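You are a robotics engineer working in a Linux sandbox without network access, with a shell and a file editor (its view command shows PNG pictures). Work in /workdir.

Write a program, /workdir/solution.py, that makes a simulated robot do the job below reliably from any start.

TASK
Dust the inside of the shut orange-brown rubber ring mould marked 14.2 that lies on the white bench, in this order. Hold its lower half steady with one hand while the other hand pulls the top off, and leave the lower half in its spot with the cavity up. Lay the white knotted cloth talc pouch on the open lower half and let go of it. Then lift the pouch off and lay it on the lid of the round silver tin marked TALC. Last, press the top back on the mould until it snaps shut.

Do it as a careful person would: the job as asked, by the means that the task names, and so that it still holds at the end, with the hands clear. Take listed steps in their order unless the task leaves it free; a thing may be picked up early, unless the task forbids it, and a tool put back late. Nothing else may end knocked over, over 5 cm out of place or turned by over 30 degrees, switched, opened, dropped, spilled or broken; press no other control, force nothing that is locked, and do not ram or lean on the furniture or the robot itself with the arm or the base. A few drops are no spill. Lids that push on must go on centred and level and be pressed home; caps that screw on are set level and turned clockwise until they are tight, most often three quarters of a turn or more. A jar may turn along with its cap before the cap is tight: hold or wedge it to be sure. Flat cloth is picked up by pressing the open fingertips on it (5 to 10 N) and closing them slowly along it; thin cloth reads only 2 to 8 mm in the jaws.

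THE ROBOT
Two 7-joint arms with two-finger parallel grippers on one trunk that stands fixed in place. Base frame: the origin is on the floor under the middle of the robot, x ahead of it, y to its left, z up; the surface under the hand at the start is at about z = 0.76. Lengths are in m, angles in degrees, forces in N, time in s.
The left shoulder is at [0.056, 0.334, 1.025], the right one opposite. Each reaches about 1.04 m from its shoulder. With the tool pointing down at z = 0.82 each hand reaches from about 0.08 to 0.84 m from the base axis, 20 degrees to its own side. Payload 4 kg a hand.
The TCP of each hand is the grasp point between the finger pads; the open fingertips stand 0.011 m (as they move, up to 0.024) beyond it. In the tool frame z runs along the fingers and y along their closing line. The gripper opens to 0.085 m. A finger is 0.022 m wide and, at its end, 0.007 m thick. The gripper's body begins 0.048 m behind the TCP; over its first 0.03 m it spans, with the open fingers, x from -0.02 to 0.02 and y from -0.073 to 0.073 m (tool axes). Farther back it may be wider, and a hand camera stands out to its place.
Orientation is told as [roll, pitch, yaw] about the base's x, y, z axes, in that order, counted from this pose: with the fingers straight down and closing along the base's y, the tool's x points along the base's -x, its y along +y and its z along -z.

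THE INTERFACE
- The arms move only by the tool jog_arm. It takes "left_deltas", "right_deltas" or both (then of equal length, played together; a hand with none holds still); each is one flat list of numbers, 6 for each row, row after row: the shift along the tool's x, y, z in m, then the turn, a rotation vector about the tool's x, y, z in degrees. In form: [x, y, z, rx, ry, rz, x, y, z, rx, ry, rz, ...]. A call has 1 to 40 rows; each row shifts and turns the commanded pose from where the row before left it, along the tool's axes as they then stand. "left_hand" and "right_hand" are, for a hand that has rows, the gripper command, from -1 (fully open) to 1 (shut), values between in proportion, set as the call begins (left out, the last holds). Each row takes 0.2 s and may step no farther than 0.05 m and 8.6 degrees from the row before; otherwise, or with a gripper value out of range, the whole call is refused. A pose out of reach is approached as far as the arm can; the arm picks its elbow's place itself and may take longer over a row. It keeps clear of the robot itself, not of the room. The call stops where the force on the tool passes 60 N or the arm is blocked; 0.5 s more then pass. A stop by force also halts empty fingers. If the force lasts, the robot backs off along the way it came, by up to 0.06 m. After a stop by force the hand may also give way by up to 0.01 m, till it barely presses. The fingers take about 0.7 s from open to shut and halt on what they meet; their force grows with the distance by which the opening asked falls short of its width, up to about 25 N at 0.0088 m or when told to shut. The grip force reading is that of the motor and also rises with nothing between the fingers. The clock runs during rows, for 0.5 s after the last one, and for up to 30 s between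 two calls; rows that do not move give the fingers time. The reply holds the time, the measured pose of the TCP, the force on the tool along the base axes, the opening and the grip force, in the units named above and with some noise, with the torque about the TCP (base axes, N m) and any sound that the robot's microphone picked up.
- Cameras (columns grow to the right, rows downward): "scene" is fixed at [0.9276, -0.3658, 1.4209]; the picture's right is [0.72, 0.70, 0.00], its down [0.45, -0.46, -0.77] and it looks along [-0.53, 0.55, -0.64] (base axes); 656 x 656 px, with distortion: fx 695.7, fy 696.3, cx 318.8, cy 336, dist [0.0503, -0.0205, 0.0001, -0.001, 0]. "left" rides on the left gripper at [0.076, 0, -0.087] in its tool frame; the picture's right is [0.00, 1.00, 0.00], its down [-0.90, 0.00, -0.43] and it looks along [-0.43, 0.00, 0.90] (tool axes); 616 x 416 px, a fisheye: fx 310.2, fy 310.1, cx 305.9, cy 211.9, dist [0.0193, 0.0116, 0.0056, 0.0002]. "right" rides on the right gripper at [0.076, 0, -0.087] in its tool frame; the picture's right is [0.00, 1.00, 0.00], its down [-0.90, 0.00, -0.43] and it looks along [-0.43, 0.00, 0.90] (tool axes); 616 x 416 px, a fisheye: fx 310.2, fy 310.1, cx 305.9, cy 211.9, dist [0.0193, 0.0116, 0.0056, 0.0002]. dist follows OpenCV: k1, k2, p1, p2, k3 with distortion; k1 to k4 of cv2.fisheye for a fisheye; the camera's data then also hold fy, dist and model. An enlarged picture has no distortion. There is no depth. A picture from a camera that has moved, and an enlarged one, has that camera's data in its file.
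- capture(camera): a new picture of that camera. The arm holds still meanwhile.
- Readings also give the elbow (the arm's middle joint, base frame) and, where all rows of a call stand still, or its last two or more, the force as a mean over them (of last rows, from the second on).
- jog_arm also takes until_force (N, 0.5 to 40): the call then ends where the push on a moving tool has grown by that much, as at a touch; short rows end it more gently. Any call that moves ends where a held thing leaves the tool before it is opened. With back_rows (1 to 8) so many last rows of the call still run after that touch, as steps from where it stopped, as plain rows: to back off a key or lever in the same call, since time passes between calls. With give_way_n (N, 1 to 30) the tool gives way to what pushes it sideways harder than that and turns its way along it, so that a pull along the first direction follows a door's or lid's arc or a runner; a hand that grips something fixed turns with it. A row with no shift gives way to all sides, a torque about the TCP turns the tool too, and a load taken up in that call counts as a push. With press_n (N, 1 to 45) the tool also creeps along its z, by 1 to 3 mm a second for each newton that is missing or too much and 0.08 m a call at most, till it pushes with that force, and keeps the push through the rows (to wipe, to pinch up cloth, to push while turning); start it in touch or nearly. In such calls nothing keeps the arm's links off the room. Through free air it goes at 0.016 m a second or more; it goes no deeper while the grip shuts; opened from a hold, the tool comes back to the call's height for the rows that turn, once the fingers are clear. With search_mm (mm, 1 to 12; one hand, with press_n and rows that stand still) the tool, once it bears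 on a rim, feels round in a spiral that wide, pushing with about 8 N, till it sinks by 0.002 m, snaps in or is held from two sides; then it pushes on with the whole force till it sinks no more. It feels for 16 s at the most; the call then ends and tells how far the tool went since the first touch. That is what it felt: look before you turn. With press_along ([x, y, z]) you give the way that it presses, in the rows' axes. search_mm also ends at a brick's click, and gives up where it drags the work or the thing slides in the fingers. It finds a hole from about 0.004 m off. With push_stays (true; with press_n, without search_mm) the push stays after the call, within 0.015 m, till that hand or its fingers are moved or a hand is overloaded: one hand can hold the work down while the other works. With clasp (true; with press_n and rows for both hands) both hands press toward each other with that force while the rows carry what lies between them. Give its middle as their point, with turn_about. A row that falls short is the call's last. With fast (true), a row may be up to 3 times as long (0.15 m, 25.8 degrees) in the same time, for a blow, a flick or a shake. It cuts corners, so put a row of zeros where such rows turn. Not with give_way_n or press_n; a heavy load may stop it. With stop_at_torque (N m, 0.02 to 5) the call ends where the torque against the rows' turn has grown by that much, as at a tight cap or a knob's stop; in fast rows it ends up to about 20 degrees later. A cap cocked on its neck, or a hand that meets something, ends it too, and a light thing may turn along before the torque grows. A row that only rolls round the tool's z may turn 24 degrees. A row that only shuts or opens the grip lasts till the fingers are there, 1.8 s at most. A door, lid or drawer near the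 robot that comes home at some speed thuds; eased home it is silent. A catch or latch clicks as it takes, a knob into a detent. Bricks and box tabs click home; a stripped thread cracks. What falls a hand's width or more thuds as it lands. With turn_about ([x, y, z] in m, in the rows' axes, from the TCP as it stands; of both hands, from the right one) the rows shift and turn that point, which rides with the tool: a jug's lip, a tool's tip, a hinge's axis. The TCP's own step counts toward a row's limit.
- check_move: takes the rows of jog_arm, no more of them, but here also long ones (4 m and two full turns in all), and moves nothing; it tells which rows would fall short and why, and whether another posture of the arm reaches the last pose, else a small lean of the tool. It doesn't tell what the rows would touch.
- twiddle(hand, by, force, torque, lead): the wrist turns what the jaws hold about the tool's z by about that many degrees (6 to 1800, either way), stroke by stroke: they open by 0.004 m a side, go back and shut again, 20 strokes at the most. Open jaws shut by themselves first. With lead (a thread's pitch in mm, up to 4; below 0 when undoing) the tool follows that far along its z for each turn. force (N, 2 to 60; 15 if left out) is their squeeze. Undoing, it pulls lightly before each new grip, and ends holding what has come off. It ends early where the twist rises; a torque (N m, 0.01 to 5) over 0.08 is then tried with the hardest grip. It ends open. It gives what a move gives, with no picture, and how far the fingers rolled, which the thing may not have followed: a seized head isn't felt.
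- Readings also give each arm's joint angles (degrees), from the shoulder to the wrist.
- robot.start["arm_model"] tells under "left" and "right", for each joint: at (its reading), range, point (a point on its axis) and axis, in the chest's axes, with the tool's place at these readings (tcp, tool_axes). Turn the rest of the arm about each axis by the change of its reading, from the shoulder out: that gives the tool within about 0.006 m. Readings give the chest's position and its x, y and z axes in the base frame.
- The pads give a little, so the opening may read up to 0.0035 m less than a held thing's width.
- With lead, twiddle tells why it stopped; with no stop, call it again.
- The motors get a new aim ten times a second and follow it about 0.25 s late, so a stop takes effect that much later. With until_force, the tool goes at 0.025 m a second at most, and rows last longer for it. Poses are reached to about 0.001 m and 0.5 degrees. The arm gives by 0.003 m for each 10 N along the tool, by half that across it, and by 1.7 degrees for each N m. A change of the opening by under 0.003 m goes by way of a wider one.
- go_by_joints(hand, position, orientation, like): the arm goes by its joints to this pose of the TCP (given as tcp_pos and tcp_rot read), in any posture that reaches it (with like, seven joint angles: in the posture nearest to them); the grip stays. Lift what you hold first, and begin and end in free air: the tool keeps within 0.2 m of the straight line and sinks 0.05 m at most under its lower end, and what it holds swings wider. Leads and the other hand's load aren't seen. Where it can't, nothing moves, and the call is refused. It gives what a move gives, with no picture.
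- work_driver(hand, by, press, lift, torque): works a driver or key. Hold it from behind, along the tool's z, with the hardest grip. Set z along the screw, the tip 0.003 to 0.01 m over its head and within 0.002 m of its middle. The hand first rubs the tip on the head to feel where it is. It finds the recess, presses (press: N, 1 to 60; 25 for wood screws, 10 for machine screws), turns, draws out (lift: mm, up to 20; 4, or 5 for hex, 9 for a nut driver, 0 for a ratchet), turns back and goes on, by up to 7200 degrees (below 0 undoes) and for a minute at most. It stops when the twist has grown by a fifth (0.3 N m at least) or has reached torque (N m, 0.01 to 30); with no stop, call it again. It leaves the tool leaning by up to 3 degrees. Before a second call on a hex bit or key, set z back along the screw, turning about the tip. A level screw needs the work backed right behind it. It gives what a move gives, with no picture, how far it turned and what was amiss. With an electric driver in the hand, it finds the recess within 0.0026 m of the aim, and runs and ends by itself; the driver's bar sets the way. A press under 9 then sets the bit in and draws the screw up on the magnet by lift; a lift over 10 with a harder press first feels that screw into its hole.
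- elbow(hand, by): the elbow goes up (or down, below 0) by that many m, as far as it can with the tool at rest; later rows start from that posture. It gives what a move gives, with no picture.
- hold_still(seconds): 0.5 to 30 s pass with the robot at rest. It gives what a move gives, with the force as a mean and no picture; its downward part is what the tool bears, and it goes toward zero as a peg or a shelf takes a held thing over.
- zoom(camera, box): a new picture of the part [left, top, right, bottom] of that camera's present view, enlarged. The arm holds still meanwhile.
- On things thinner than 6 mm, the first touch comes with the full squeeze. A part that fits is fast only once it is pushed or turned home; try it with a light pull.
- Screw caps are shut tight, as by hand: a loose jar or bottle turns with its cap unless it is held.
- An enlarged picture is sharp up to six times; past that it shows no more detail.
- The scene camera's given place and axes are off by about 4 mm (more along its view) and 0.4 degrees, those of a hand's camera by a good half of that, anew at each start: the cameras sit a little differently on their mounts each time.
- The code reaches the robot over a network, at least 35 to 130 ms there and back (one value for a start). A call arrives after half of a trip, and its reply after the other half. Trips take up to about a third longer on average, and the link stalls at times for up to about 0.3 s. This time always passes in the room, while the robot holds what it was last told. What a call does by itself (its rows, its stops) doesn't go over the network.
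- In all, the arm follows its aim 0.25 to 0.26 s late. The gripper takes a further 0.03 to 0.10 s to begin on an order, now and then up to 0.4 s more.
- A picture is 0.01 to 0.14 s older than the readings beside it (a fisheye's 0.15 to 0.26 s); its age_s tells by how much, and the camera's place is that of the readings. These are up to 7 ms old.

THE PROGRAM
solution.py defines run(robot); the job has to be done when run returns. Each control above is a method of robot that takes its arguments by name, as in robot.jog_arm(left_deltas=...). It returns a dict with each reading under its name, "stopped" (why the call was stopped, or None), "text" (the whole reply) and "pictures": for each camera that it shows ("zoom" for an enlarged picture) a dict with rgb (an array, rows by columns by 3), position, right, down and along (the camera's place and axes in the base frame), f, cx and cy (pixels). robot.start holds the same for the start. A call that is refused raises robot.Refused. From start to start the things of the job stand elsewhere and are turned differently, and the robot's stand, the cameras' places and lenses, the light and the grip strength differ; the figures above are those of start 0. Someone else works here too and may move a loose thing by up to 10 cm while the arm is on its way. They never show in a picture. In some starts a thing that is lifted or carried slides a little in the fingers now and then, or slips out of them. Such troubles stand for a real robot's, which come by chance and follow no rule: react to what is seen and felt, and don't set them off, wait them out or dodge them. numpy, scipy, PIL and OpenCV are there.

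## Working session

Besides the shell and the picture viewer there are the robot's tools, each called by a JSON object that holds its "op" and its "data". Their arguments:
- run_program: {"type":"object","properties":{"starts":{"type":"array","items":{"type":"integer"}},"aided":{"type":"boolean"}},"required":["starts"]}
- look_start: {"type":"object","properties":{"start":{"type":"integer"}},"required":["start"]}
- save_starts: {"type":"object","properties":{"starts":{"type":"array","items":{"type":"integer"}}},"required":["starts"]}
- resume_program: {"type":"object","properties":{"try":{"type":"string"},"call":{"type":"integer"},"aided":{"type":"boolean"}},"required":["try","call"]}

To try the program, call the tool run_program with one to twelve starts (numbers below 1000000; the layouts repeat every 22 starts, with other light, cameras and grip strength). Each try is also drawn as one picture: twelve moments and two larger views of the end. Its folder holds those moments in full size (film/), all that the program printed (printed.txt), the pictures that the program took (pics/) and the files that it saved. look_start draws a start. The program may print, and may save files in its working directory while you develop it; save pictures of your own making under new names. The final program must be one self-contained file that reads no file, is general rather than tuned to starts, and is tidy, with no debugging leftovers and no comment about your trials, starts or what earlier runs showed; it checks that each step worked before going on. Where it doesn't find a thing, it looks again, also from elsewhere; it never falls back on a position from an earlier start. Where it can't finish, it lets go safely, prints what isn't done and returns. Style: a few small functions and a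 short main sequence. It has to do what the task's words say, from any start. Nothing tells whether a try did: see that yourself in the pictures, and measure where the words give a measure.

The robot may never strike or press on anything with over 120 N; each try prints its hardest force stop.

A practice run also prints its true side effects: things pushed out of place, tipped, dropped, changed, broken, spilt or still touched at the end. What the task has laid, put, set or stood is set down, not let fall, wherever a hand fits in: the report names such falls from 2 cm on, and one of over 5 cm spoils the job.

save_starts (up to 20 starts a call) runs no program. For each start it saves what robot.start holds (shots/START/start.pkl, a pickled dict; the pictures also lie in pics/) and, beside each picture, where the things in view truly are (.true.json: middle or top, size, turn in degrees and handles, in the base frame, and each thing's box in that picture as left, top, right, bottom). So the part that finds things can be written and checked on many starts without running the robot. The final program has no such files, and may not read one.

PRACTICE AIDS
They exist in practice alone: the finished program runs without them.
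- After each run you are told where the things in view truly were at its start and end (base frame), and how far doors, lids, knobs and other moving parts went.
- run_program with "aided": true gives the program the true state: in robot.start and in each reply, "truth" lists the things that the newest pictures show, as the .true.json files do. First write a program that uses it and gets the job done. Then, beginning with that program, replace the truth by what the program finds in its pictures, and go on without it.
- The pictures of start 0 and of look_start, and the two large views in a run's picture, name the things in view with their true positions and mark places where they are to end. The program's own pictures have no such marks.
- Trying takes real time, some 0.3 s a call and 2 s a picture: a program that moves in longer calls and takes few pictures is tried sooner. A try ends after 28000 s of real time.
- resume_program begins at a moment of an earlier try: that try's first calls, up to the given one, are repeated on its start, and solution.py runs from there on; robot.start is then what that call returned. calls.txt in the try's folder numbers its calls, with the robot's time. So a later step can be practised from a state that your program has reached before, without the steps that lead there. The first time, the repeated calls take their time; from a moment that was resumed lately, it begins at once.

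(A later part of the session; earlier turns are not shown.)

View /workdir/view/sc1.png

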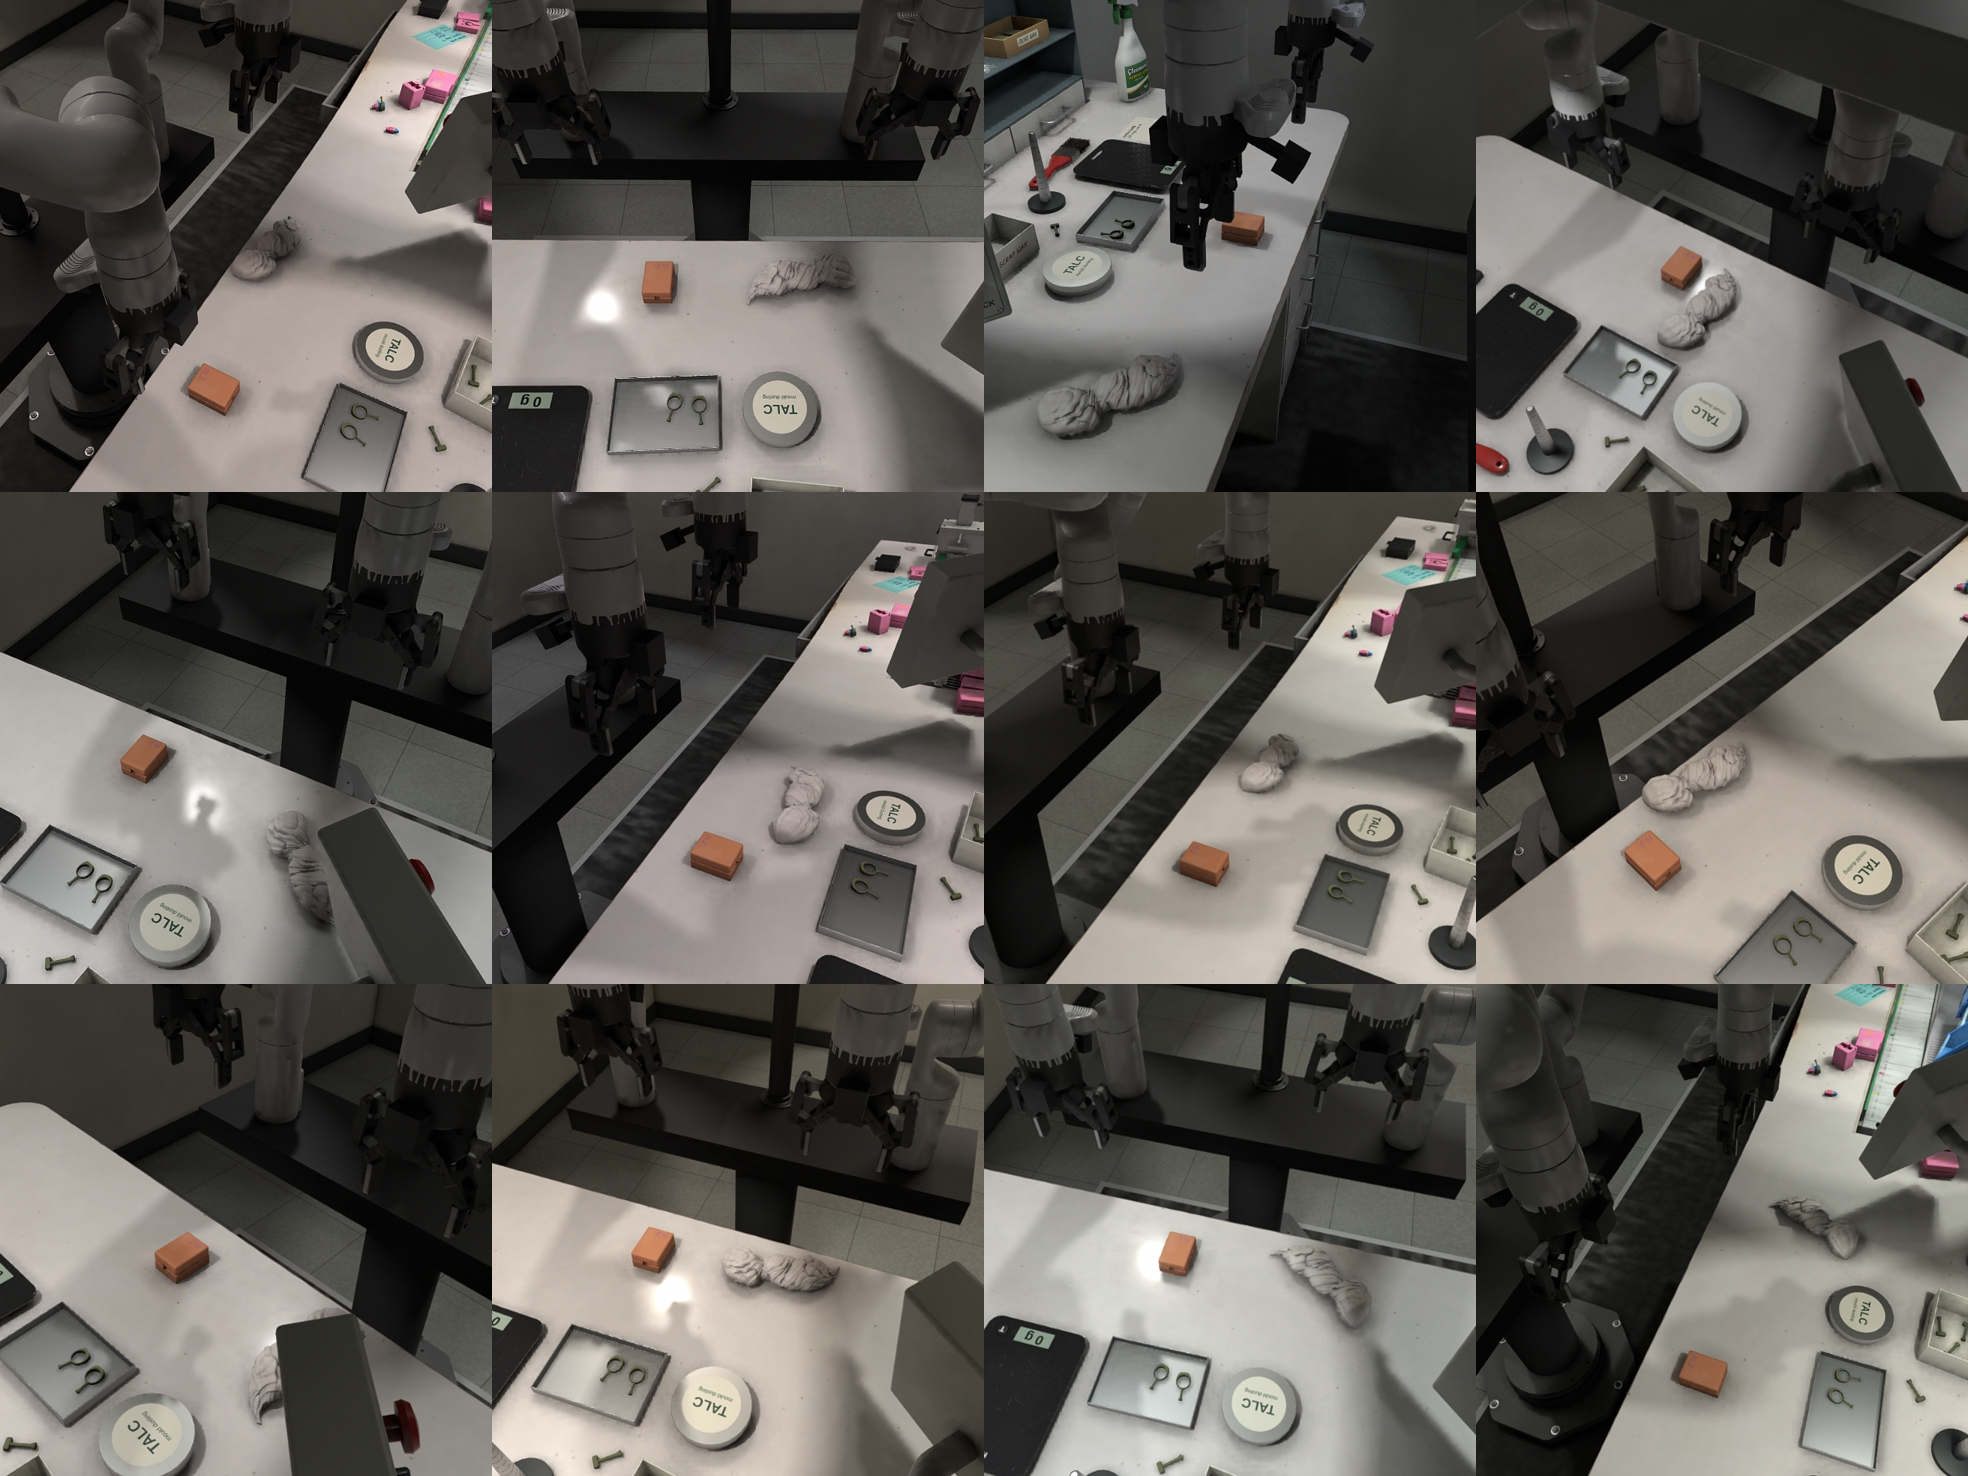

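View /workdir/view/h0.png

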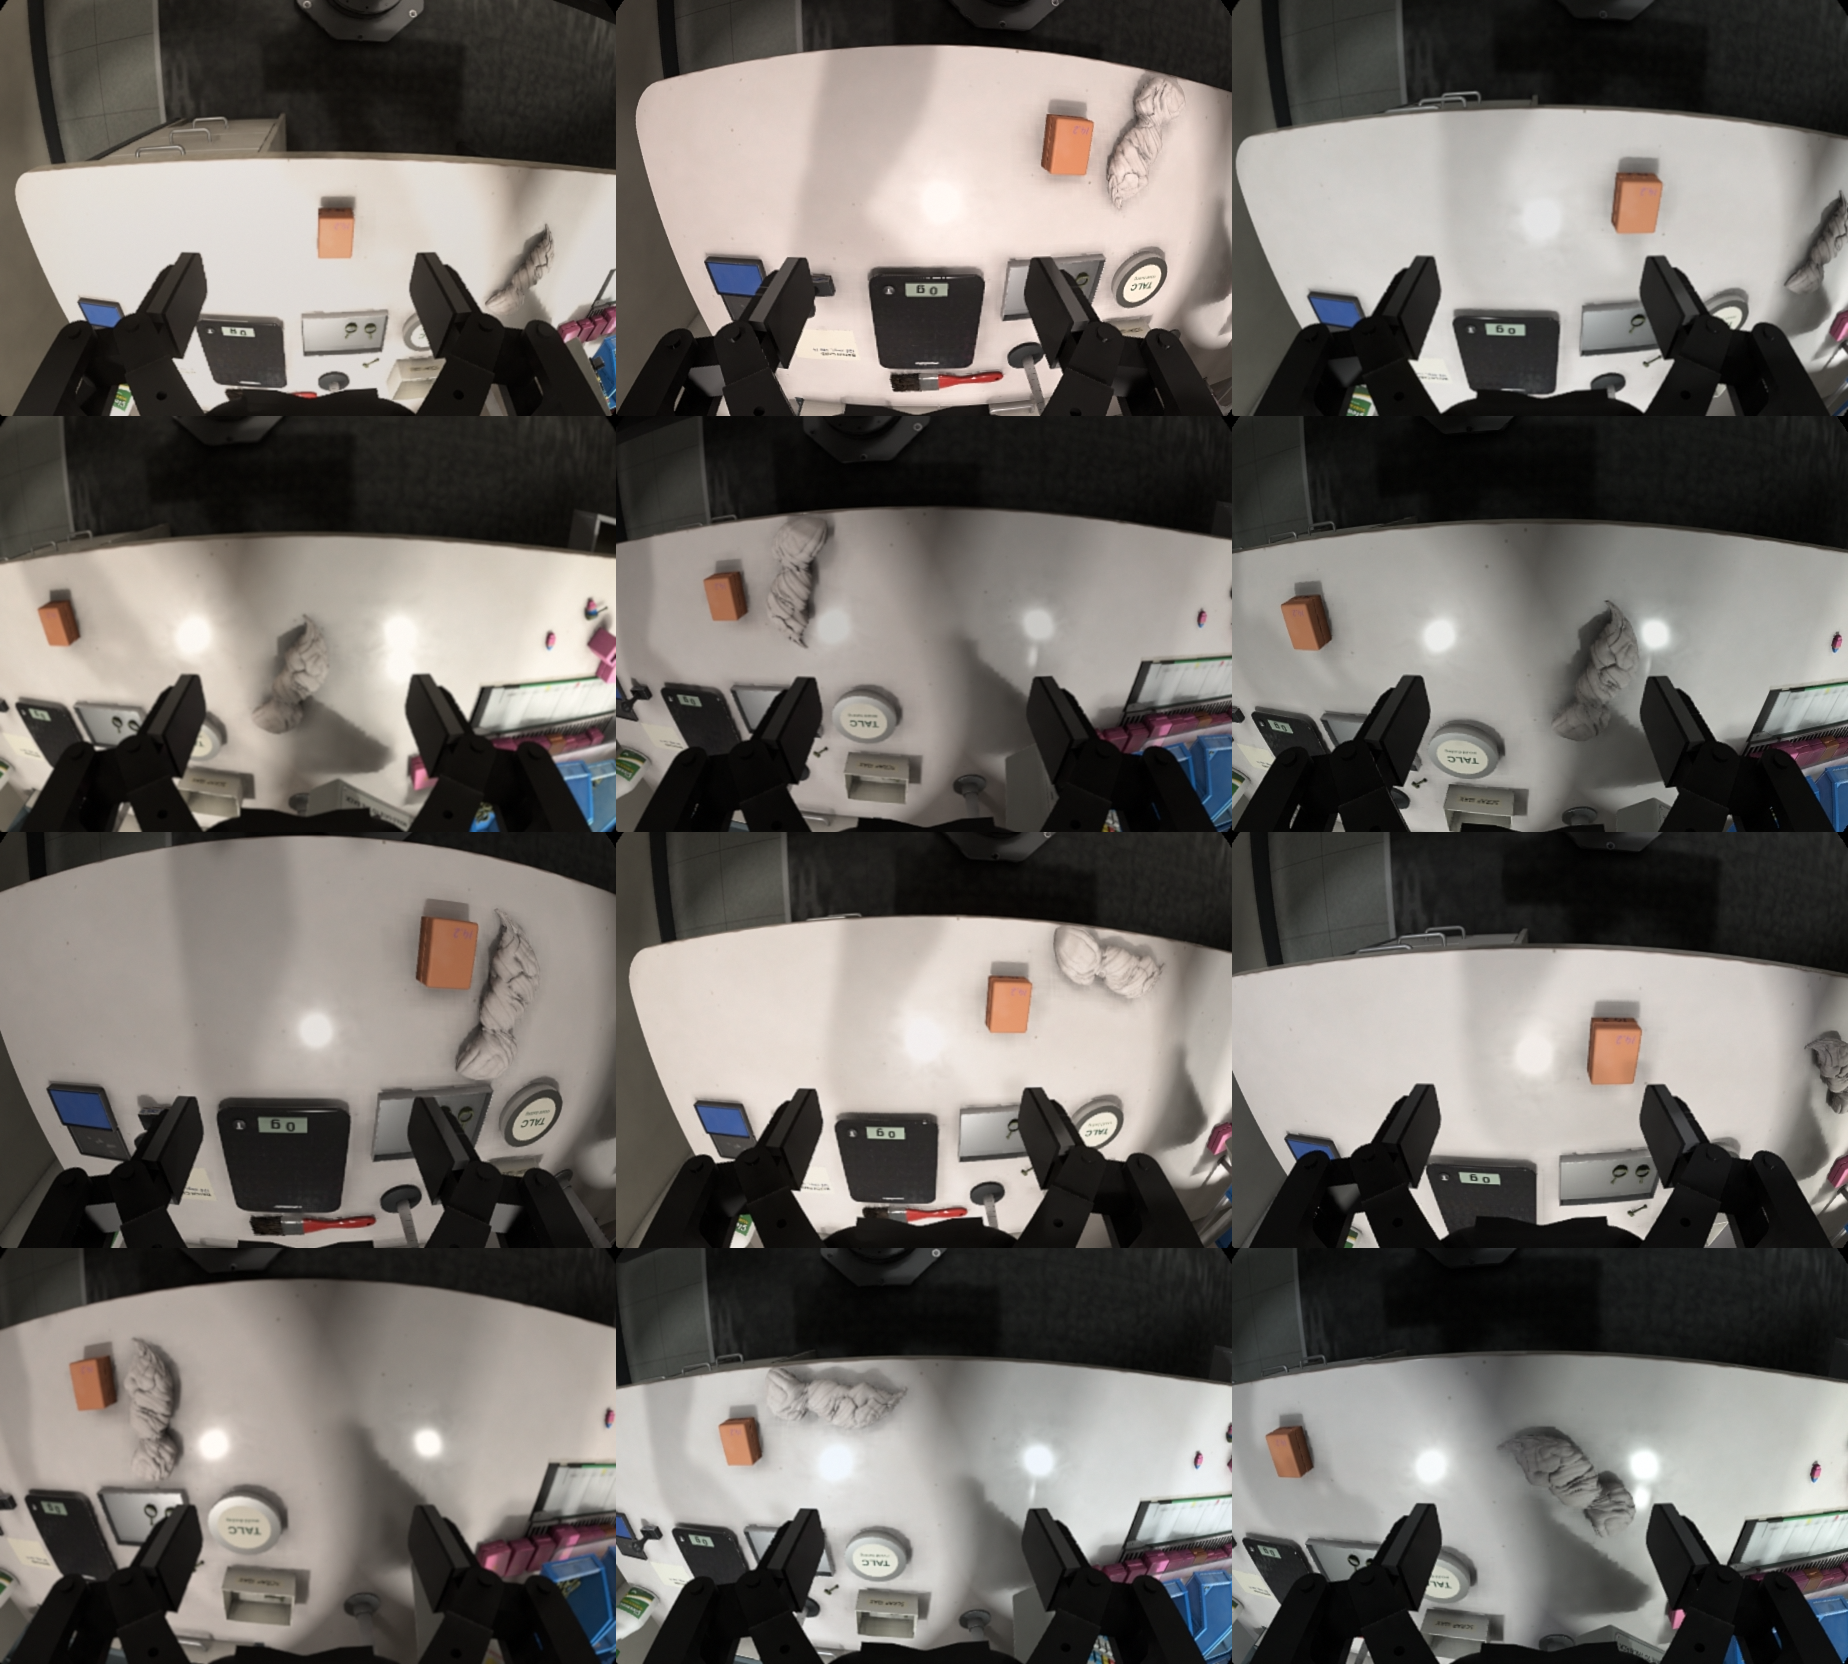

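```bash
cd /workdir; cat > dev/lib.py <<'E'
import numpy as np, cv2
from scipy.spatial.transform import Rotation as Rot
R0 = np.diag([-1.0, 1.0, -1.0])
def rpy(r,p,y): return Rot.from_euler('xyz',[r,p,y],degrees=True).as_matrix()@R0
def tool(zdir, xhint):
    z=np.array(zdir,float); z/=np.linalg.norm(z)
    x=np.array(xhint,float); x-=z*(x@z); x/=np.linalg.norm(x)
    return np.column_stack([x,np.cross(z,x),z])
def tipext(w):
    s=-0.094+w/2/0.057
    return 0.011+0.057*(np.sqrt(1-s*s)-0.759)
class Bot:
    def __init__(s,robot): s.r=robot; s.st=robot.start
    def pose(s,h): return np.array(s.st[h+'_tcp_pos'],float), rpy(*s.st[h+'_tcp_rot'])
    def rows(s,h,p,R,n=None,step=0.04,turn=8.0):
        p0,Ra=s.pose(h)
        if p is None: p=p0
        if R is None: R=Ra
        rv=Rot.from_matrix(Ra.T@R).as_rotvec(); d=np.array(p)-p0
        if n is None: n=int(max(1,np.ceil(np.linalg.norm(d)/step),np.ceil(np.degrees(np.linalg.norm(rv))/turn)))
        out=[]
        for i in range(n):
            Ri=Ra@Rot.from_rotvec(rv*i/n).as_matrix()
            out+=list(Ri.T@d/n)+list(np.degrees(rv)/n)
        return [float(v) for v in out]
    def call(s,name,**k):
        s.st=getattr(s.r,name)(**k); return s.st
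    def move(s,h,p=None,R=None,grip=None,n=None,step=0.04,**k):
        a={h+'_deltas':s.rows(h,p,R,n,step)}
        if grip is not None: a[h+'_hand']=float(np.clip(1-2*grip/0.085,-1,1))
        s.call('jog_arm',**a,**k); s.show(h); return s.st
    def shift(s,h,d,n=1,grip=None,**k):
        R=s.pose(h)[1]
        a={h+'_deltas':[float(v) for v in list(R.T@np.array(d,float)/n)+[0,0,0]]*n}
        if grip is not None: a[h+'_hand']=float(np.clip(1-2*grip/0.085,-1,1))
        s.call('jog_arm',**a,**k); s.show(h); return s.st
    def show(s,h):
        t=s.st
        print(t['time'],h,t[h+'_tcp_pos'],t[h+'_tcp_rot'],'F',t[h+'_contact_force'],'T',t[h+'_torque'],'w',t[h+'_gripper_width'],t[h+'_finger_force'],'STOP '+str(t['stopped']) if t['stopped'] else '', [l for l in t['text'].split('\n') if 'ound' in l or 'heard' in l] or '')
def project(pic,P):
    P=np.atleast_2d(P)-pic['position']
    c=np.stack([P@pic['right'],P@pic['down'],P@pic['along']],1)
    K=np.array([[pic['f'],0,pic['cx']],[0,pic.get('fy',pic['f']),pic['cy']],[0,0,1.]])
    d=np.array(pic.get('dist',[0,0,0,0,0]),float)
    if pic.get('model')=='fisheye':
        return cv2.fisheye.projectPoints(c[None],np.zeros(3),np.zeros(3),K,d)[0][0]
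    return cv2.projectPoints(c,np.zeros(3),np.zeros(3),K,d)[0][:,0]
def truth(st,name):
    return [t for t in st['truth'] if t['name']==name][0]
def zoom_at(b,cam,P,half):
    pic=b.r.capture(camera=cam)['pictures'][cam]
    u,v=project(pic,np.array(P))[0]
    H,W=pic['rgb'].shape[:2]
    return b.r.zoom(camera=cam,box=[int(max(0,u-half)),int(max(0,v-half)),int(min(W,u+half)),int(min(H,v+half))])
E
cat > dev/e1.py <<'E'
def run(robot):
    b=Bot(robot)
    M=np.array(truth(robot.start,'ring mould')['centre']); P=np.array(truth(robot.start,'talc pouch')['centre'])
    print(truth(robot.start,'talc pouch'))
    z=zoom_at(b,'scene',M,55); print({k:v for k,v in z['pictures']['zoom'].items() if k!='rgb'}, z['pictures']['zoom']['rgb'].shape, z['text'])
    zoom_at(b,'scene',P,90)
    b.move('left',P+[0.0,0,0.13],rpy(0,0,0)); print(b.st['text'], b.st['pictures'].keys())
    robot.capture(camera='left')
    a=np.radians(60)
    Rh=tool([0,np.sin(a),-np.cos(a)],[0,0,1])
    b.move('right',M+[0,-0.1,0.15],Rh); print(b.st['text'])
    b.move('right',M+[0,-0.07,0.04],Rh); print(b.st['text'])
    zoom_at(b,'right',M,90)
    zoom_at(b,'scene',M+[0,-0.13,0.08],150)
E
cat dev/lib.py dev/e1.py > solution.py
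```

```text
(no output)
```

{"op": "run_program", "data": {"starts": [2], "aided": true}}

```text
start 2: the program ran to its end; ended at 7 s after 12 calls; force stops 0; side effects: none; picture: runs/003_start2/film.png
truly, at the start (base frame, m): ring mould middle [0.52, -0.05, 0.77], turned -90.0 degrees; talc pouch middle [0.566, 0.254, 0.778]; talc tin lid middle [0.745, 0.15, 0.778], turned -90.0 degrees; power switch middle [0.695, 0.422, 0.964], turned to 90.0 degrees (shut 0.0, open 90.0); emergency stop middle [0.705, 0.413, 1.057], slid to 0.0 (shut 0.0, open 0.007); mould top middle [0.52, -0.05, 0.786], turned -90.0 degrees; heat key middle [0.747, 0.46, 0.989], slid to -0.0 (shut 0.0, open 0.002); zero key middle [0.743, 0.463, 0.963], slid to -0.0 (shut 0.0, open 0.002); fan key middle [0.767, 0.482, 0.989], slid to -0.0 (shut 0.0, open 0.002); talc tin middle [0.745, 0.15, 0.771], turned -90.0 degrees; time minus key middle [0.762, 0.485, 0.963], slid to -0.0 (shut 0.0, open 0.002); back key middle [0.786, 0.503, 0.989], slid to -0.0 (shut 0.0, open 0.002); time plus key middle [0.782, 0.507, 0.963], slid to -0.0 (shut 0.0, open 0.002); third program key middle [0.778, 0.511, 0.936], slid to -0.0 (shut 0.0, open 0.002); wax ring middle [0.746, 0.031, 0.767], turned -82.0 degrees; stop key middle [0.806, 0.525, 0.989], slid to -0.0 (shut 0.0, open 0.002)
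truly, at the end (base frame, m): ring mould middle [0.52, -0.05, 0.77], turned -90.0 degrees; talc pouch middle [0.566, 0.254, 0.778]; talc tin lid middle [0.745, 0.15, 0.778], turned -90.0 degrees; mould top middle [0.52, -0.05, 0.786], turned -90.0 degrees; power switch middle [0.695, 0.422, 0.964], turned to 90.0 degrees (shut 0.0, open 90.0); wax ring middle [0.741, -0.01, 0.767], turned -104.0 degrees; talc tin middle [0.745, 0.15, 0.771], turned -90.0 degrees; steel ring tray middle [0.75, -0.02, 0.768], turned -88.0 degrees; bench scale tare button middle [0.734, -0.275, 0.779], slid to -0.0 (shut 0.0, open 0.002); wax ring middle [0.746, 0.031, 0.767], turned -82.0 degrees; bench scale middle [0.82, -0.22, 0.769], turned -90.0 degrees; rubber stamp middle [0.74, -0.39, 0.796], turned -84.0 degrees; wax offcut middle [0.881, 0.179, 0.767], turned -80.0 degrees; scrap wax tub middle [0.9, 0.16, 0.787], turned -95.0 degrees; wax offcut middle [0.852, 0.047, 0.764], turned -50.0 degrees; ring size mandrel middle [0.92, -0.03, 0.837], turned -90.0 degrees
truly, parts that move: power switch turns from 0 (shut) to 90 (open) degrees: 90 at the start, 90 to 90 on the way, 90 at the end; emergency stop slides from 0 (shut) to 7 (open) mm: 0 at the start, 0 to 0 on the way, 0 at the end; heat key slides from 0 (shut) to 2 (open) mm: -0 at the start, -0 to -0 on the way, -0 at the end; zero key slides from 0 (shut) to 2 (open) mm: -0 at the start, -0 to -0 on the way, -0 at the end; fan key slides from 0 (shut) to 2 (open) mm: -0 at the start, -0 to -0 on the way, -0 at the end; time minus key slides from 0 (shut) to 2 (open) mm: -0 at the start, -0 to -0 on the way, -0 at the end; back key slides from 0 (shut) to 2 (open) mm: -0 at the start, -0 to -0 on the way, -0 at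 the end; time plus key slides from 0 (shut) to 2 (open) mm: -0 at the start, -0 to -0 on the way, -0 at the end
p_rot: [0.0, 0.1, 0.0]
left_contact_force: [-0.4, 0.5, -0.1]
left_torque: [0.02, -0.01, 0.0]
left_gripper_width: 0.0852
left_finger_force: 0.0
left_joint angles: [-8.8, 37.7, -28.9, 84.1, 19.3, 63.3, 156.2]
left_elbow: [0.3101, 0.3776, 1.3605]
right_tcp_pos: [0.4319, -0.1578, 1.0722]
right_tcp_rot: [0.0, 0.0, 0.0]
right_contact_force: [-0.2, -0.8, -0.4]
right_torque: [-0.03, 0.04, -0.02]
right_gripper_width: 0.0852
right_finger_force: 0.1
right_joint angles: [-6.9, 18.7, -44.1, 84.7, 13.0, 81.8, 142.4]
right_elbow: [0.1878, -0.3524, 1.4264]
left joints allow a turn about the tool's z of: [50.0, -360.0]
chest position: [0.0001, 0.0, 1.0248]
chest axes: [[1.0, 0.0, 0.0], [0.0, 1.0, 0.0], [0.0, 0.0, 1.0]] dict_keys([])
5.4 right [0.5201, -0.1486, 0.9183] [-0.4, 60.3, -90.6] F [-0.1, 0.2, -0.6] T [0.02, -0.01, 0.03] w 0.0852 0.0  
time: 5.4
left_tcp_pos: [0.5645, 0.2559, 0.9104]
left_tcp_rot: [0.0, 0.0, 0.0]
left_contact_force: [-0.3, -0.6, -0.8]
left_torque: [-0.02, 0.0, 0.02]
left_gripper_width: 0.0852
left_finger_force: 0.0
left_joint angles: [-8.9, 37.5, -28.9, 84.4, 19.3, 63.1, 156.2]
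left_elbow: [0.3116, 0.3751, 1.3574]
right_tcp_pos: [0.5201, -0.1486, 0.9183]
right_tcp_rot: [-0.4, 60.3, -90.6]
right_contact_force: [-0.1, 0.2, -0.6]
right_torque: [0.02, -0.01, 0.03]
right_gripper_width: 0.0852
right_finger_force: 0.0
right_joint angles: [-35.5, 51.4, -39.9, 100.9, -39.9, 50.7, 125.5]
right_elbow: [0.3243, -0.5264, 1.2915]
right joints allow a turn about the tool's z of: [320.0, -140.0]
chest position: [0.0001, 0.0, 1.0248]
chest axes: [[1.0, 0.0, 0.0], [0.0, 1.0, 0.0], [0.0, 0.0, 1.0]]
6.5 right [0.5213, -0.1215, 0.8115] [0.5, 59.9, -89.5] F [-0.1, -0.3, 0.6] T [-0.05, -0.01, 0.0] w 0.0852 0.0  
time: 6.5
left_tcp_pos: [0.5644, 0.2558, 0.9104]
left_tcp_rot: [0.0, 0.0, 0.0]
left_contact_force: [0.1, 0.1, -0.5]
left_torque: [0.01, -0.01, 0.04]
left_gripper_width: 0.0852
left_finger_force: 0.0
left_joint angles: [-8.8, 37.5, -28.9, 84.4, 19.3, 63.0, 156.2]
left_elbow: [0.3084, 0.3741, 1.3619]
right_tcp_pos: [0.5213, -0.1215, 0.8115]
right_tcp_rot: [0.5, 59.9, -89.5]
right_contact_force: [-0.1, -0.3, 0.6]
right_torque: [-0.05, -0.01, 0.0]
right_gripper_width: 0.0852
right_finger_force: 0.0
right_joint angles: [-31.5, 64.8, -38.5, 101.4, -40.8, 39.3, 135.6]
right_elbow: [0.3802, -0.535, 1.2098]
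right joints allow a turn about the tool's z of: [330.0, -130.0]
chest position: [0.0001, 0.0, 1.0248]
chest axes: [[1.0, 0.0, 0.0], [0.0, 1.0, 0.0], [0.0, 0.0, 1.0]]
```

```bash
cd /workdir; ls runs/003_start2 runs/003_start2/pics; head -c 2500 runs/003_start2/printed.txt; cat runs/003_start2/calls.txt | cut -c1-150
cat > dev/mont.py <<'E'
import sys
from PIL import Image
out,cols,size=sys.argv[1],int(sys.argv[2]),int(sys.argv[3]); fs=sys.argv[4:]
ims=[Image.open(f).convert('RGB') for f in fs]
ims=[im.resize((size,int(im.height*size/im.width)),Image.LANCZOS) for im in ims]
rows=[ims[i:i+cols] for i in range(0,len(ims),cols)]
W=Image.new('RGB',(cols*size,sum(max(i.height for i in r) for r in rows)))
y=0
for r in rows:
    for j,im in enumerate(r): W.paste(im,(j*size,y))
    y+=max(i.height for i in r)
W.save(out)
E
python3 dev/mont.py view/a.png 3 560 runs/003_start2/pics/*zoom*.png runs/003_start2/pics/00[1-9]*left.png
```

```text
runs/003_start2:
calls.txt
film
film.png
pics
printed.txt
solution.py

runs/003_start2/pics:
000_left.json
000_left.png
000_right.json
000_right.png
000_scene.json
000_scene.png
001_scene.json
001_scene.png
002_zoom.json
002_zoom.png
003_scene.json
003_scene.png
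004_zoom.json
004_zoom.png
006_left.json
006_left.png
010_right.json
010_right.png
011_zoom.json
011_zoom.png
012_scene.json
012_scene.png
013_zoom.json
013_zoom.png
{'name': 'talc pouch', 'centre': [0.566, 0.254, 0.778], 'corners': [[0.613, 0.331, 0.768], [0.562, 0.332, 0.775], [0.535, 0.166, 0.768], [0.554, 0.152, 0.76]], 'top_z': 0.804}
{'position': array([ 1.0087, -0.049 ,  1.5465]), 'right': array([0.1956, 0.9807, 0.    ]), 'down': array([ 0.789 , -0.1574, -0.5939]), 'along': array([-0.5824,  0.1162, -0.8046]), 'f': 4347.9, 'cx': 791.9, 'cy': -30.1, 'age_s': 0.023} (656, 656, 3) 5.98 times; it has an f, cx and cy of its own
1.9 left [0.565, 0.2555, 0.91] [0.0, 0.1, 0.0] F [-0.4, 0.5, -0.1] T [0.02, -0.01, 0.0] w 0.0852 0.0  
time: 1.9
left_tcp_pos: [0.565, 0.2555, 0.91]
left_tcp_rot: [0.0, 0.1, 0.0]
left_contact_force: [-0.4, 0.5, -0.1]
left_torque: [0.02, -0.01, 0.0]
left_gripper_width: 0.0852
left_finger_force: 0.0
left_joint angles: [-8.8, 37.7, -28.9, 84.1, 19.3, 63.3, 156.2]
left_elbow: [0.3101, 0.3776, 1.3605]
right_tcp_pos: [0.4319, -0.1578, 1.0722]
right_tcp_rot: [0.0, 0.0, 0.0]
right_contact_force: [-0.2, -0.8, -0.4]
right_torque: [-0.03, 0.04, -0.02]
right_gripper_width: 0.0852
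right_finger_force: 0.1
right_joint angles: [-6.9, 18.7, -44.1, 84.7, 13.0, 81.8, 142.4]
right_elbow: [0.1878, -0.3524, 1.4264]
left joints allow a turn about the tool's z of: [50.0, -360.0]
chest position: [0.0001, 0.0, 1.0248]
chest axes: [[1.0, 0.0, 0.0], [0.0, 1.0, 0.0], [0.0, 0.0, 1.0]] dict_keys([])
5.4 right [0.5201, -0.1486, 0.9183] [-0.4, 60.3, -90.6] F [-0.1, 0.2, -0.6] T [0.02, -0.01, 0.03] w 0.0852 0.0  
time: 5.4
left_tcp_pos: [0.5645, 0.2559, 0.9104]
left_tcp_rot: [0.0, 0.0, 0.0]
left_contact_force: [-0.3, -0.6, -0.8]
left_torque: [-0.02, 0.0, 0.02]
left_gripper_width: 0.0852
left_finger_force: 0.0
left_joint angles: [-8.9, 37.5, -28.9, 84.4, 19.3, 63.1, 156.2]
left_elbow: [0.3116, 0.3751, 1.3574]
right_tcp_pos: [0.5201, -0.1486, 0.9183]
right_tcp_rot: [-0.4, 60.3, -90.6]
right_contact_force: [-0.1, 0.2, -0.6]
right_torque: [0.02, -0.01, 0.03]
right_gripper_width: 0.0852
right_finger_force: 0.0
right_joint angles: [-35.5, 51.4, -39.9, 100.9, -39.9, 50.7, 125.5]
right_elbow: [0.3243, -0.5264, 1.2915]
right joints allow a turn about the tool's z of: [320.0, -140.0]
chest position: [0.0001, 0.0, 1.0248]
chest axes: [[1.0, 0.0, 0.0], [0.0, 1.0, 0.0], [0.0, 0.0, 1.0]]
6.5 right [0.5213, -0.1215, 0.8115] [0.5, 59.9, -89.5] F [-0.1, -0.3, 0.6] T [-0.05, -0.01, 0.0] w 0.0852 0.0  
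time: 6.5
left_tcp_pos: [0.5644, 0.2558, 0.9104]
left_tcp_rot: [0.0, 0.0, 0.0]
left_contact_force: [0.1, 0.1, -0.5]
left_torque: [0.01, -0.01, 0.01 0.1 s capture
2 0.2 s zoom
3 0.3 s capture
4 0.5 s zoom
5 1.9 s jog_arm
6 1.9 s capture
7 5.4 s jog_arm
8 6.5 s jog_arm
9 6.6 s capture
10 6.7 s zoom
11 6.8 s capture
12 6.9 s zoom
```

View /workdir/view/a.png

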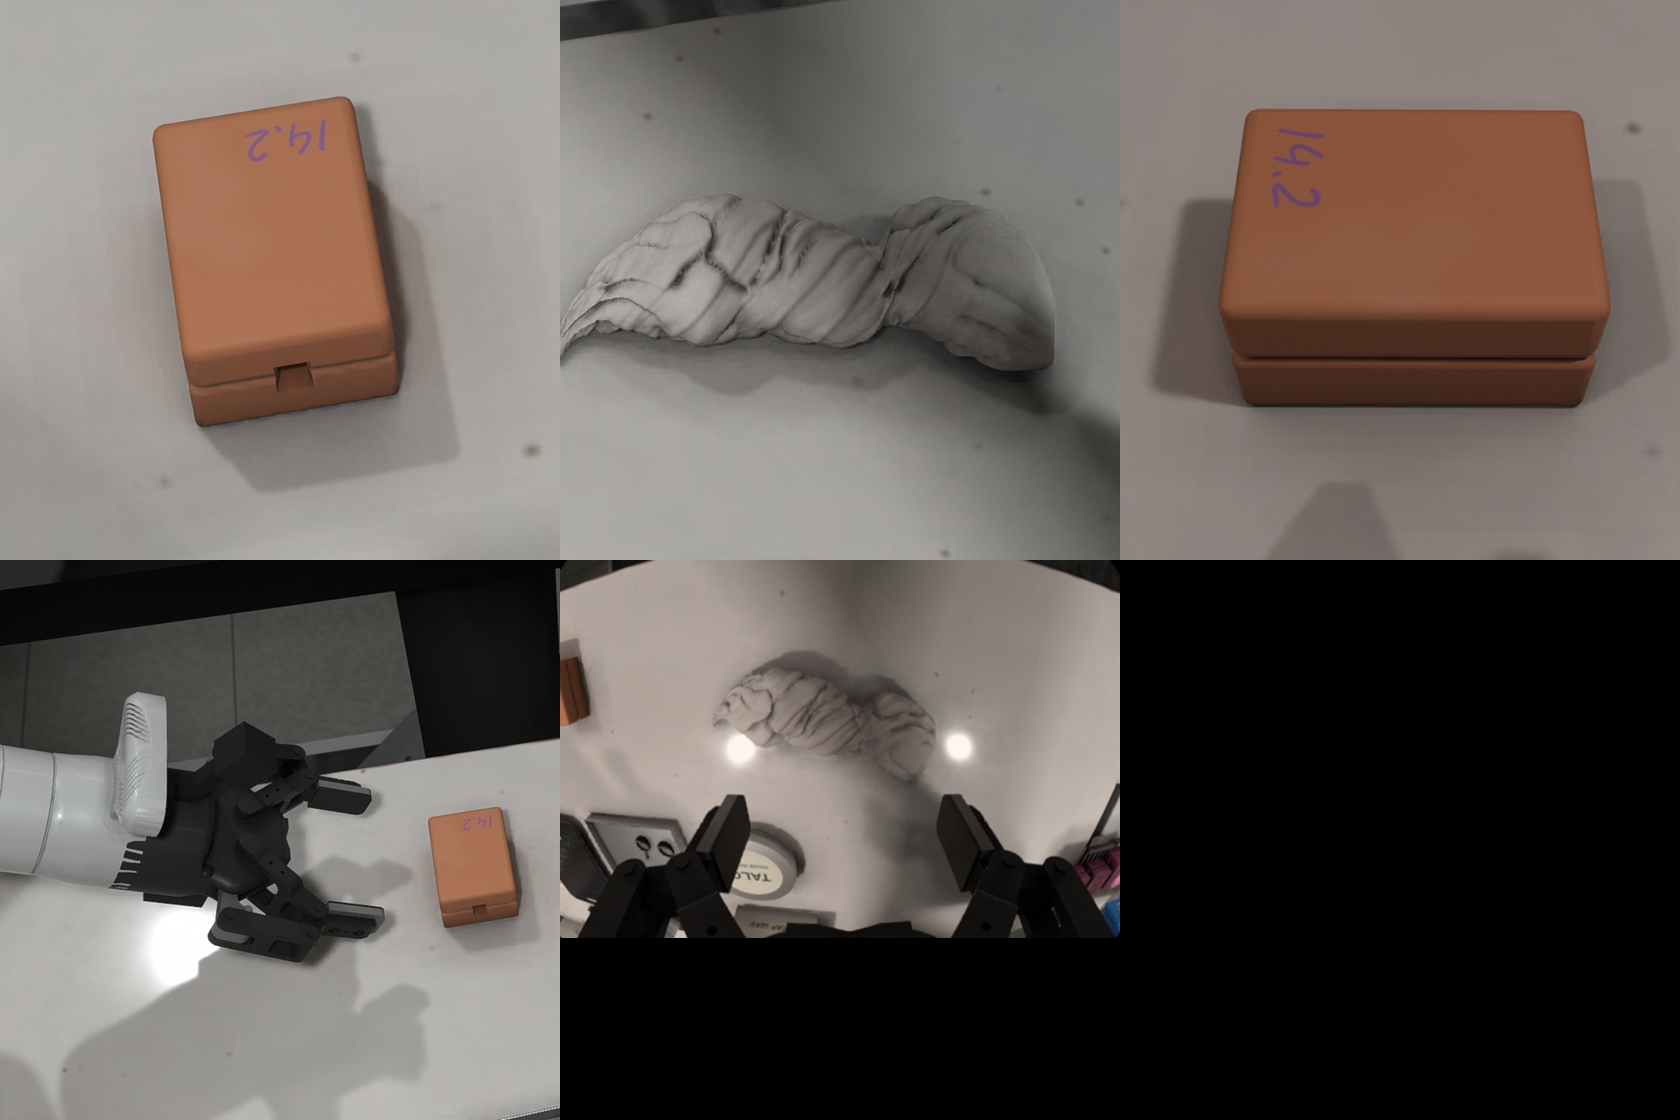

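```bash
cd /workdir; cat > dev/e2.py <<'E'
def go(b,h,p,R,grip=None,tol=0.0006,tries=3,**k):
    b.move(h,p,R,grip=grip,**k)
    for i in range(tries):
        if np.linalg.norm(b.pose(h)[0]-p)<tol: break
        b.move(h,p,R,n=2)
def run(robot):
    b=Bot(robot)
    M=np.array(truth(robot.start,'ring mould')['centre'])
    a=np.radians(60); d=0.009
    Rh=tool([0,np.sin(a),-np.cos(a)],[0,0,1])
    ext=tipext(0.068)
    tip=np.array([M[0],M[1]-0.025+d-0.011*np.cos(a),0.761+0.011*np.sin(a)])
    ph=tip-Rh[:,2]*ext
    b.move('right',ph+[0,-0.06,0.12],Rh)
    go(b,'right',ph+[0,-0.03,0.01],Rh)
    go(b,'right',ph,Rh)
    b.shift('right',[0,0,0],n=1,grip=0); 
    zoom_at(b,'scene',M,55)
    t=np.radians(18)
    Rp=tool([0,-np.sin(t),-np.cos(t)],[0,1,0])
    tip=np.array([M[0],M[1]+0.002,0.7815+0.011*np.sin(t)])
    pp=tip-Rp[:,2]*ext
    b.move('left',pp+[0,0.08,0.12],Rp)
    go(b,'left',pp+[0,0.01,0.04],Rp)
    go(b,'left',pp,Rp)
    b.shift('left',[0,0,0],n=1,grip=0); b.show('right')
    zoom_at(b,'scene',M+[0,0,0.05],130)
    for i in range(10):
        b.shift('left',[0,0,0.002],n=2); b.show('right')
    zoom_at(b,'scene',M,55)
    b.shift('left',[0,0.06,0.03],n=4)
    zoom_at(b,'scene',M+[0,0.03,0.02],90)
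    zoom_at(b,'right',M+[0,0.03,0.02],120)
    print(robot.capture(camera='scene')['truth'])
E
cat dev/lib.py dev/e2.py > solution.py
```

```text
(no output)
```

{"op": "run_program", "data": {"starts": [2], "aided": true}}

```text
start 2: the program crashed; ended at 16 s after 14 calls; force stops 0; side effects: spare mould is still touched; spare mould/cap is still touched; picture: runs/004_start2/film.png
truly, at the start (base frame, m): ring mould middle [0.52, -0.05, 0.77], turned -90.0 degrees; talc pouch middle [0.566, 0.254, 0.778]; talc tin lid middle [0.745, 0.15, 0.778], turned -90.0 degrees; power switch middle [0.695, 0.422, 0.964], turned to 90.0 degrees (shut 0.0, open 90.0); emergency stop middle [0.705, 0.413, 1.057], slid to 0.0 (shut 0.0, open 0.007); mould top middle [0.52, -0.05, 0.786], turned -90.0 degrees; heat key middle [0.747, 0.46, 0.989], slid to -0.0 (shut 0.0, open 0.002); zero key middle [0.743, 0.463, 0.963], slid to -0.0 (shut 0.0, open 0.002); fan key middle [0.767, 0.482, 0.989], slid to -0.0 (shut 0.0, open 0.002); talc tin middle [0.745, 0.15, 0.771], turned -90.0 degrees; time minus key middle [0.762, 0.485, 0.963], slid to -0.0 (shut 0.0, open 0.002); back key middle [0.786, 0.503, 0.989], slid to -0.0 (shut 0.0, open 0.002); time plus key middle [0.782, 0.507, 0.963], slid to -0.0 (shut 0.0, open 0.002); third program key middle [0.778, 0.511, 0.936], slid to -0.0 (shut 0.0, open 0.002); wax ring middle [0.746, 0.031, 0.767], turned -82.0 degrees; stop key middle [0.806, 0.525, 0.989], slid to -0.0 (shut 0.0, open 0.002)
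truly, at the end (base frame, m): ring mould middle [0.52, -0.05, 0.77], turned -90.0 degrees; talc pouch middle [0.566, 0.254, 0.778]; talc tin lid middle [0.745, 0.15, 0.778], turned -90.0 degrees; mould top middle [0.52, -0.05, 0.786], turned -90.0 degrees; wax ring middle [0.741, -0.01, 0.767], turned -104.0 degrees; steel ring tray middle [0.75, -0.02, 0.768], turned -88.0 degrees; wax ring middle [0.746, 0.031, 0.767], turned -82.0 degrees; bench scale tare button middle [0.734, -0.275, 0.779], slid to -0.0 (shut 0.0, open 0.002); talc tin middle [0.745, 0.15, 0.771], turned -90.0 degrees; bench scale middle [0.82, -0.22, 0.769], turned -90.0 degrees; wax offcut middle [0.852, 0.047, 0.764], turned -50.0 degrees; rubber stamp middle [0.74, -0.39, 0.796], turned -84.0 degrees; power switch middle [0.695, 0.422, 0.964], turned to 90.0 degrees (shut 0.0, open 90.0); ring size mandrel middle [0.92, -0.03, 0.837], turned -90.0 degrees; wax offcut middle [0.881, 0.179, 0.767], turned -80.0 degrees; emergency stop middle [0.705, 0.413, 1.057], slid to 0.0 (shut 0.0, open 0.007)
truly, parts that move: power switch turns from 0 (shut) to 90 (open) degrees: 90 at the start, 90 to 90 on the way, 90 at the end; emergency stop slides from 0 (shut) to 7 (open) mm: 0 at the start, 0 to 0 on the way, 0 at the end; heat key slides from 0 (shut) to 2 (open) mm: -0 at the start, -0 to -0 on the way, -0 at the end; zero key slides from 0 (shut) to 2 (open) mm: -0 at the start, -0 to -0 on the way, -0 at the end; fan key slides from 0 (shut) to 2 (open) mm: -0 at the start, -0 to -0 on the way, -0 at the end; time minus key slides from 0 (shut) to 2 (open) mm: -0 at the start, -0 to -0 on the way, -0 at the end; back key slides from 0 (shut) to 2 (open) mm: -0 at the start, -0 to -0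 on the way, -0 at the end; time plus key slides from 0 (shut) to 2 (open) mm: -0 at the start, -0 to -0 on the way, -0 at the end
3.4 right [0.5203, -0.147, 0.8981] [-0.8, 59.9, -90.7] F [-0.2, -0.5, -0.5] T [-0.04, 0.04, -0.03] w 0.0852 0.1  
4.6 right [0.52, -0.1143, 0.7898] [0.5, 60.5, -89.6] F [-0.7, -0.4, 0.0] T [0.01, -0.01, -0.02] w 0.0852 0.0  
5.6 right [0.5208, -0.1173, 0.7891] [0.3, 59.8, -89.8] F [-0.3, 1.1, -0.2] T [-0.02, -0.01, 0.01] w 0.0852 0.0  
6.6 right [0.5198, -0.1167, 0.7891] [0.3, 59.8, -89.9] F [0.4, -0.2, -0.1] T [-0.02, 0.01, -0.02] w 0.0852 0.1  
7.4 right [0.519, -0.0855, 0.7791] [-0.9, 59.9, -90.4] F [0.2, 0.3, -0.6] T [0.01, 0.0, 0.02] w 0.0852 0.2  
8.4 right [0.5207, -0.0859, 0.7801] [0.5, 60.3, -89.6] F [0.1, 0.1, -0.7] T [-0.01, -0.03, 0.01] w 0.0852 0.0  
9.4 right [0.5197, -0.0853, 0.7787] [0.3, 59.8, -89.8] F [0.4, -1.0, -0.2] T [-0.03, -0.01, -0.01] w 0.0852 0.1  
10.4 right [0.5207, -0.0866, 0.779] [0.3, 59.8, -89.8] F [0.1, 0.7, -0.2] T [-0.01, 0.02, -0.04] w 0.0852 0.0  
11.6 right [0.5197, -0.0867, 0.7789] [-0.6, 59.9, -90.5] F [-0.8, -0.6, -0.2] T [-0.03, 0.03, 0.06] w 0.0681 32.2  
15.4 left [0.5159, 0.0637, 0.9319] [-1.5, -16.1, -78.3] F [-0.5, 0.1, 0.2] T [0.02, 0.0, -0.02] w 0.0852 0.0  
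16.2 left [0.5153, 0.0615, 0.9296] [-1.5, -16.1, -78.3] F [-0.9, -0.6, -0.5] T [0.01, 0.0, 0.03] w 0.0852 0.0  
Traceback (most recent call last):
  File "solution.py", line 78, in run
    go(b,'left',pp+[0,0.01,0.04],Rp)
    ~~^^^^^^^^^^^^^^^^^^^^^^^^^^^^^^
  File "solution.py", line 59, in go
    b.move(h,p,R,n=2)
    ~~~~~~^^^^^^^^^^^
  File "solution.py", line 31, in move
    s.call('jog_arm',**a,**k); s.show(h); return s.st
    ~~~~~~^^^^^^^^^^^^^^^^^^^
  File "solution.py", line 27, in call
    s.st=getattr(s.r,name)(**k); return s.st
         ~~~~~~~~~~~~~~~~~^^^^^
Refused: row 1 steps farther than a row can; nothing moved
```

```bash
cd /workdir; python3 - <<'E'
s=open('dev/lib.py').read()
s=s.replace("""    def show(s,h):
        t=s.st
""","""    def roll(s,h,deg):
        n=int(np.ceil(abs(deg)/23))
        s.call('jog_arm',**{h+'_deltas':[0,0,0,0,0,deg/n]*n}); s.show(h)
    def show(s,h):
        t=s.st
        ex=[l for l in t['text'].split('\\n') if not l.startswith(('time','left_','right_','chest','left joints','right joints'))]
        if ex: print('   >>',ex)
""").replace(""", [l for l in t['text'].split('\\n') if 'ound' in l or 'heard' in l] or '')""",""",'j7',t[h+'_joint angles'][6])""")
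open('dev/lib.py','w').write(s)
s=open('dev/e2.py').read()
s=s.replace("    b.move('left',pp+[0,0.08,0.12],Rp)\n","    print(robot.check_move(left_deltas=b.rows('left',pp+[0,0.08,0.12],Rp))['text'])\n    b.roll('left',-270)\n    b.move('left',pp+[0,0.08,0.12],Rp)\n")
open('dev/e2.py','w').write(s)
E
cat dev/lib.py dev/e2.py > solution.py
```

```text
(no output)
```

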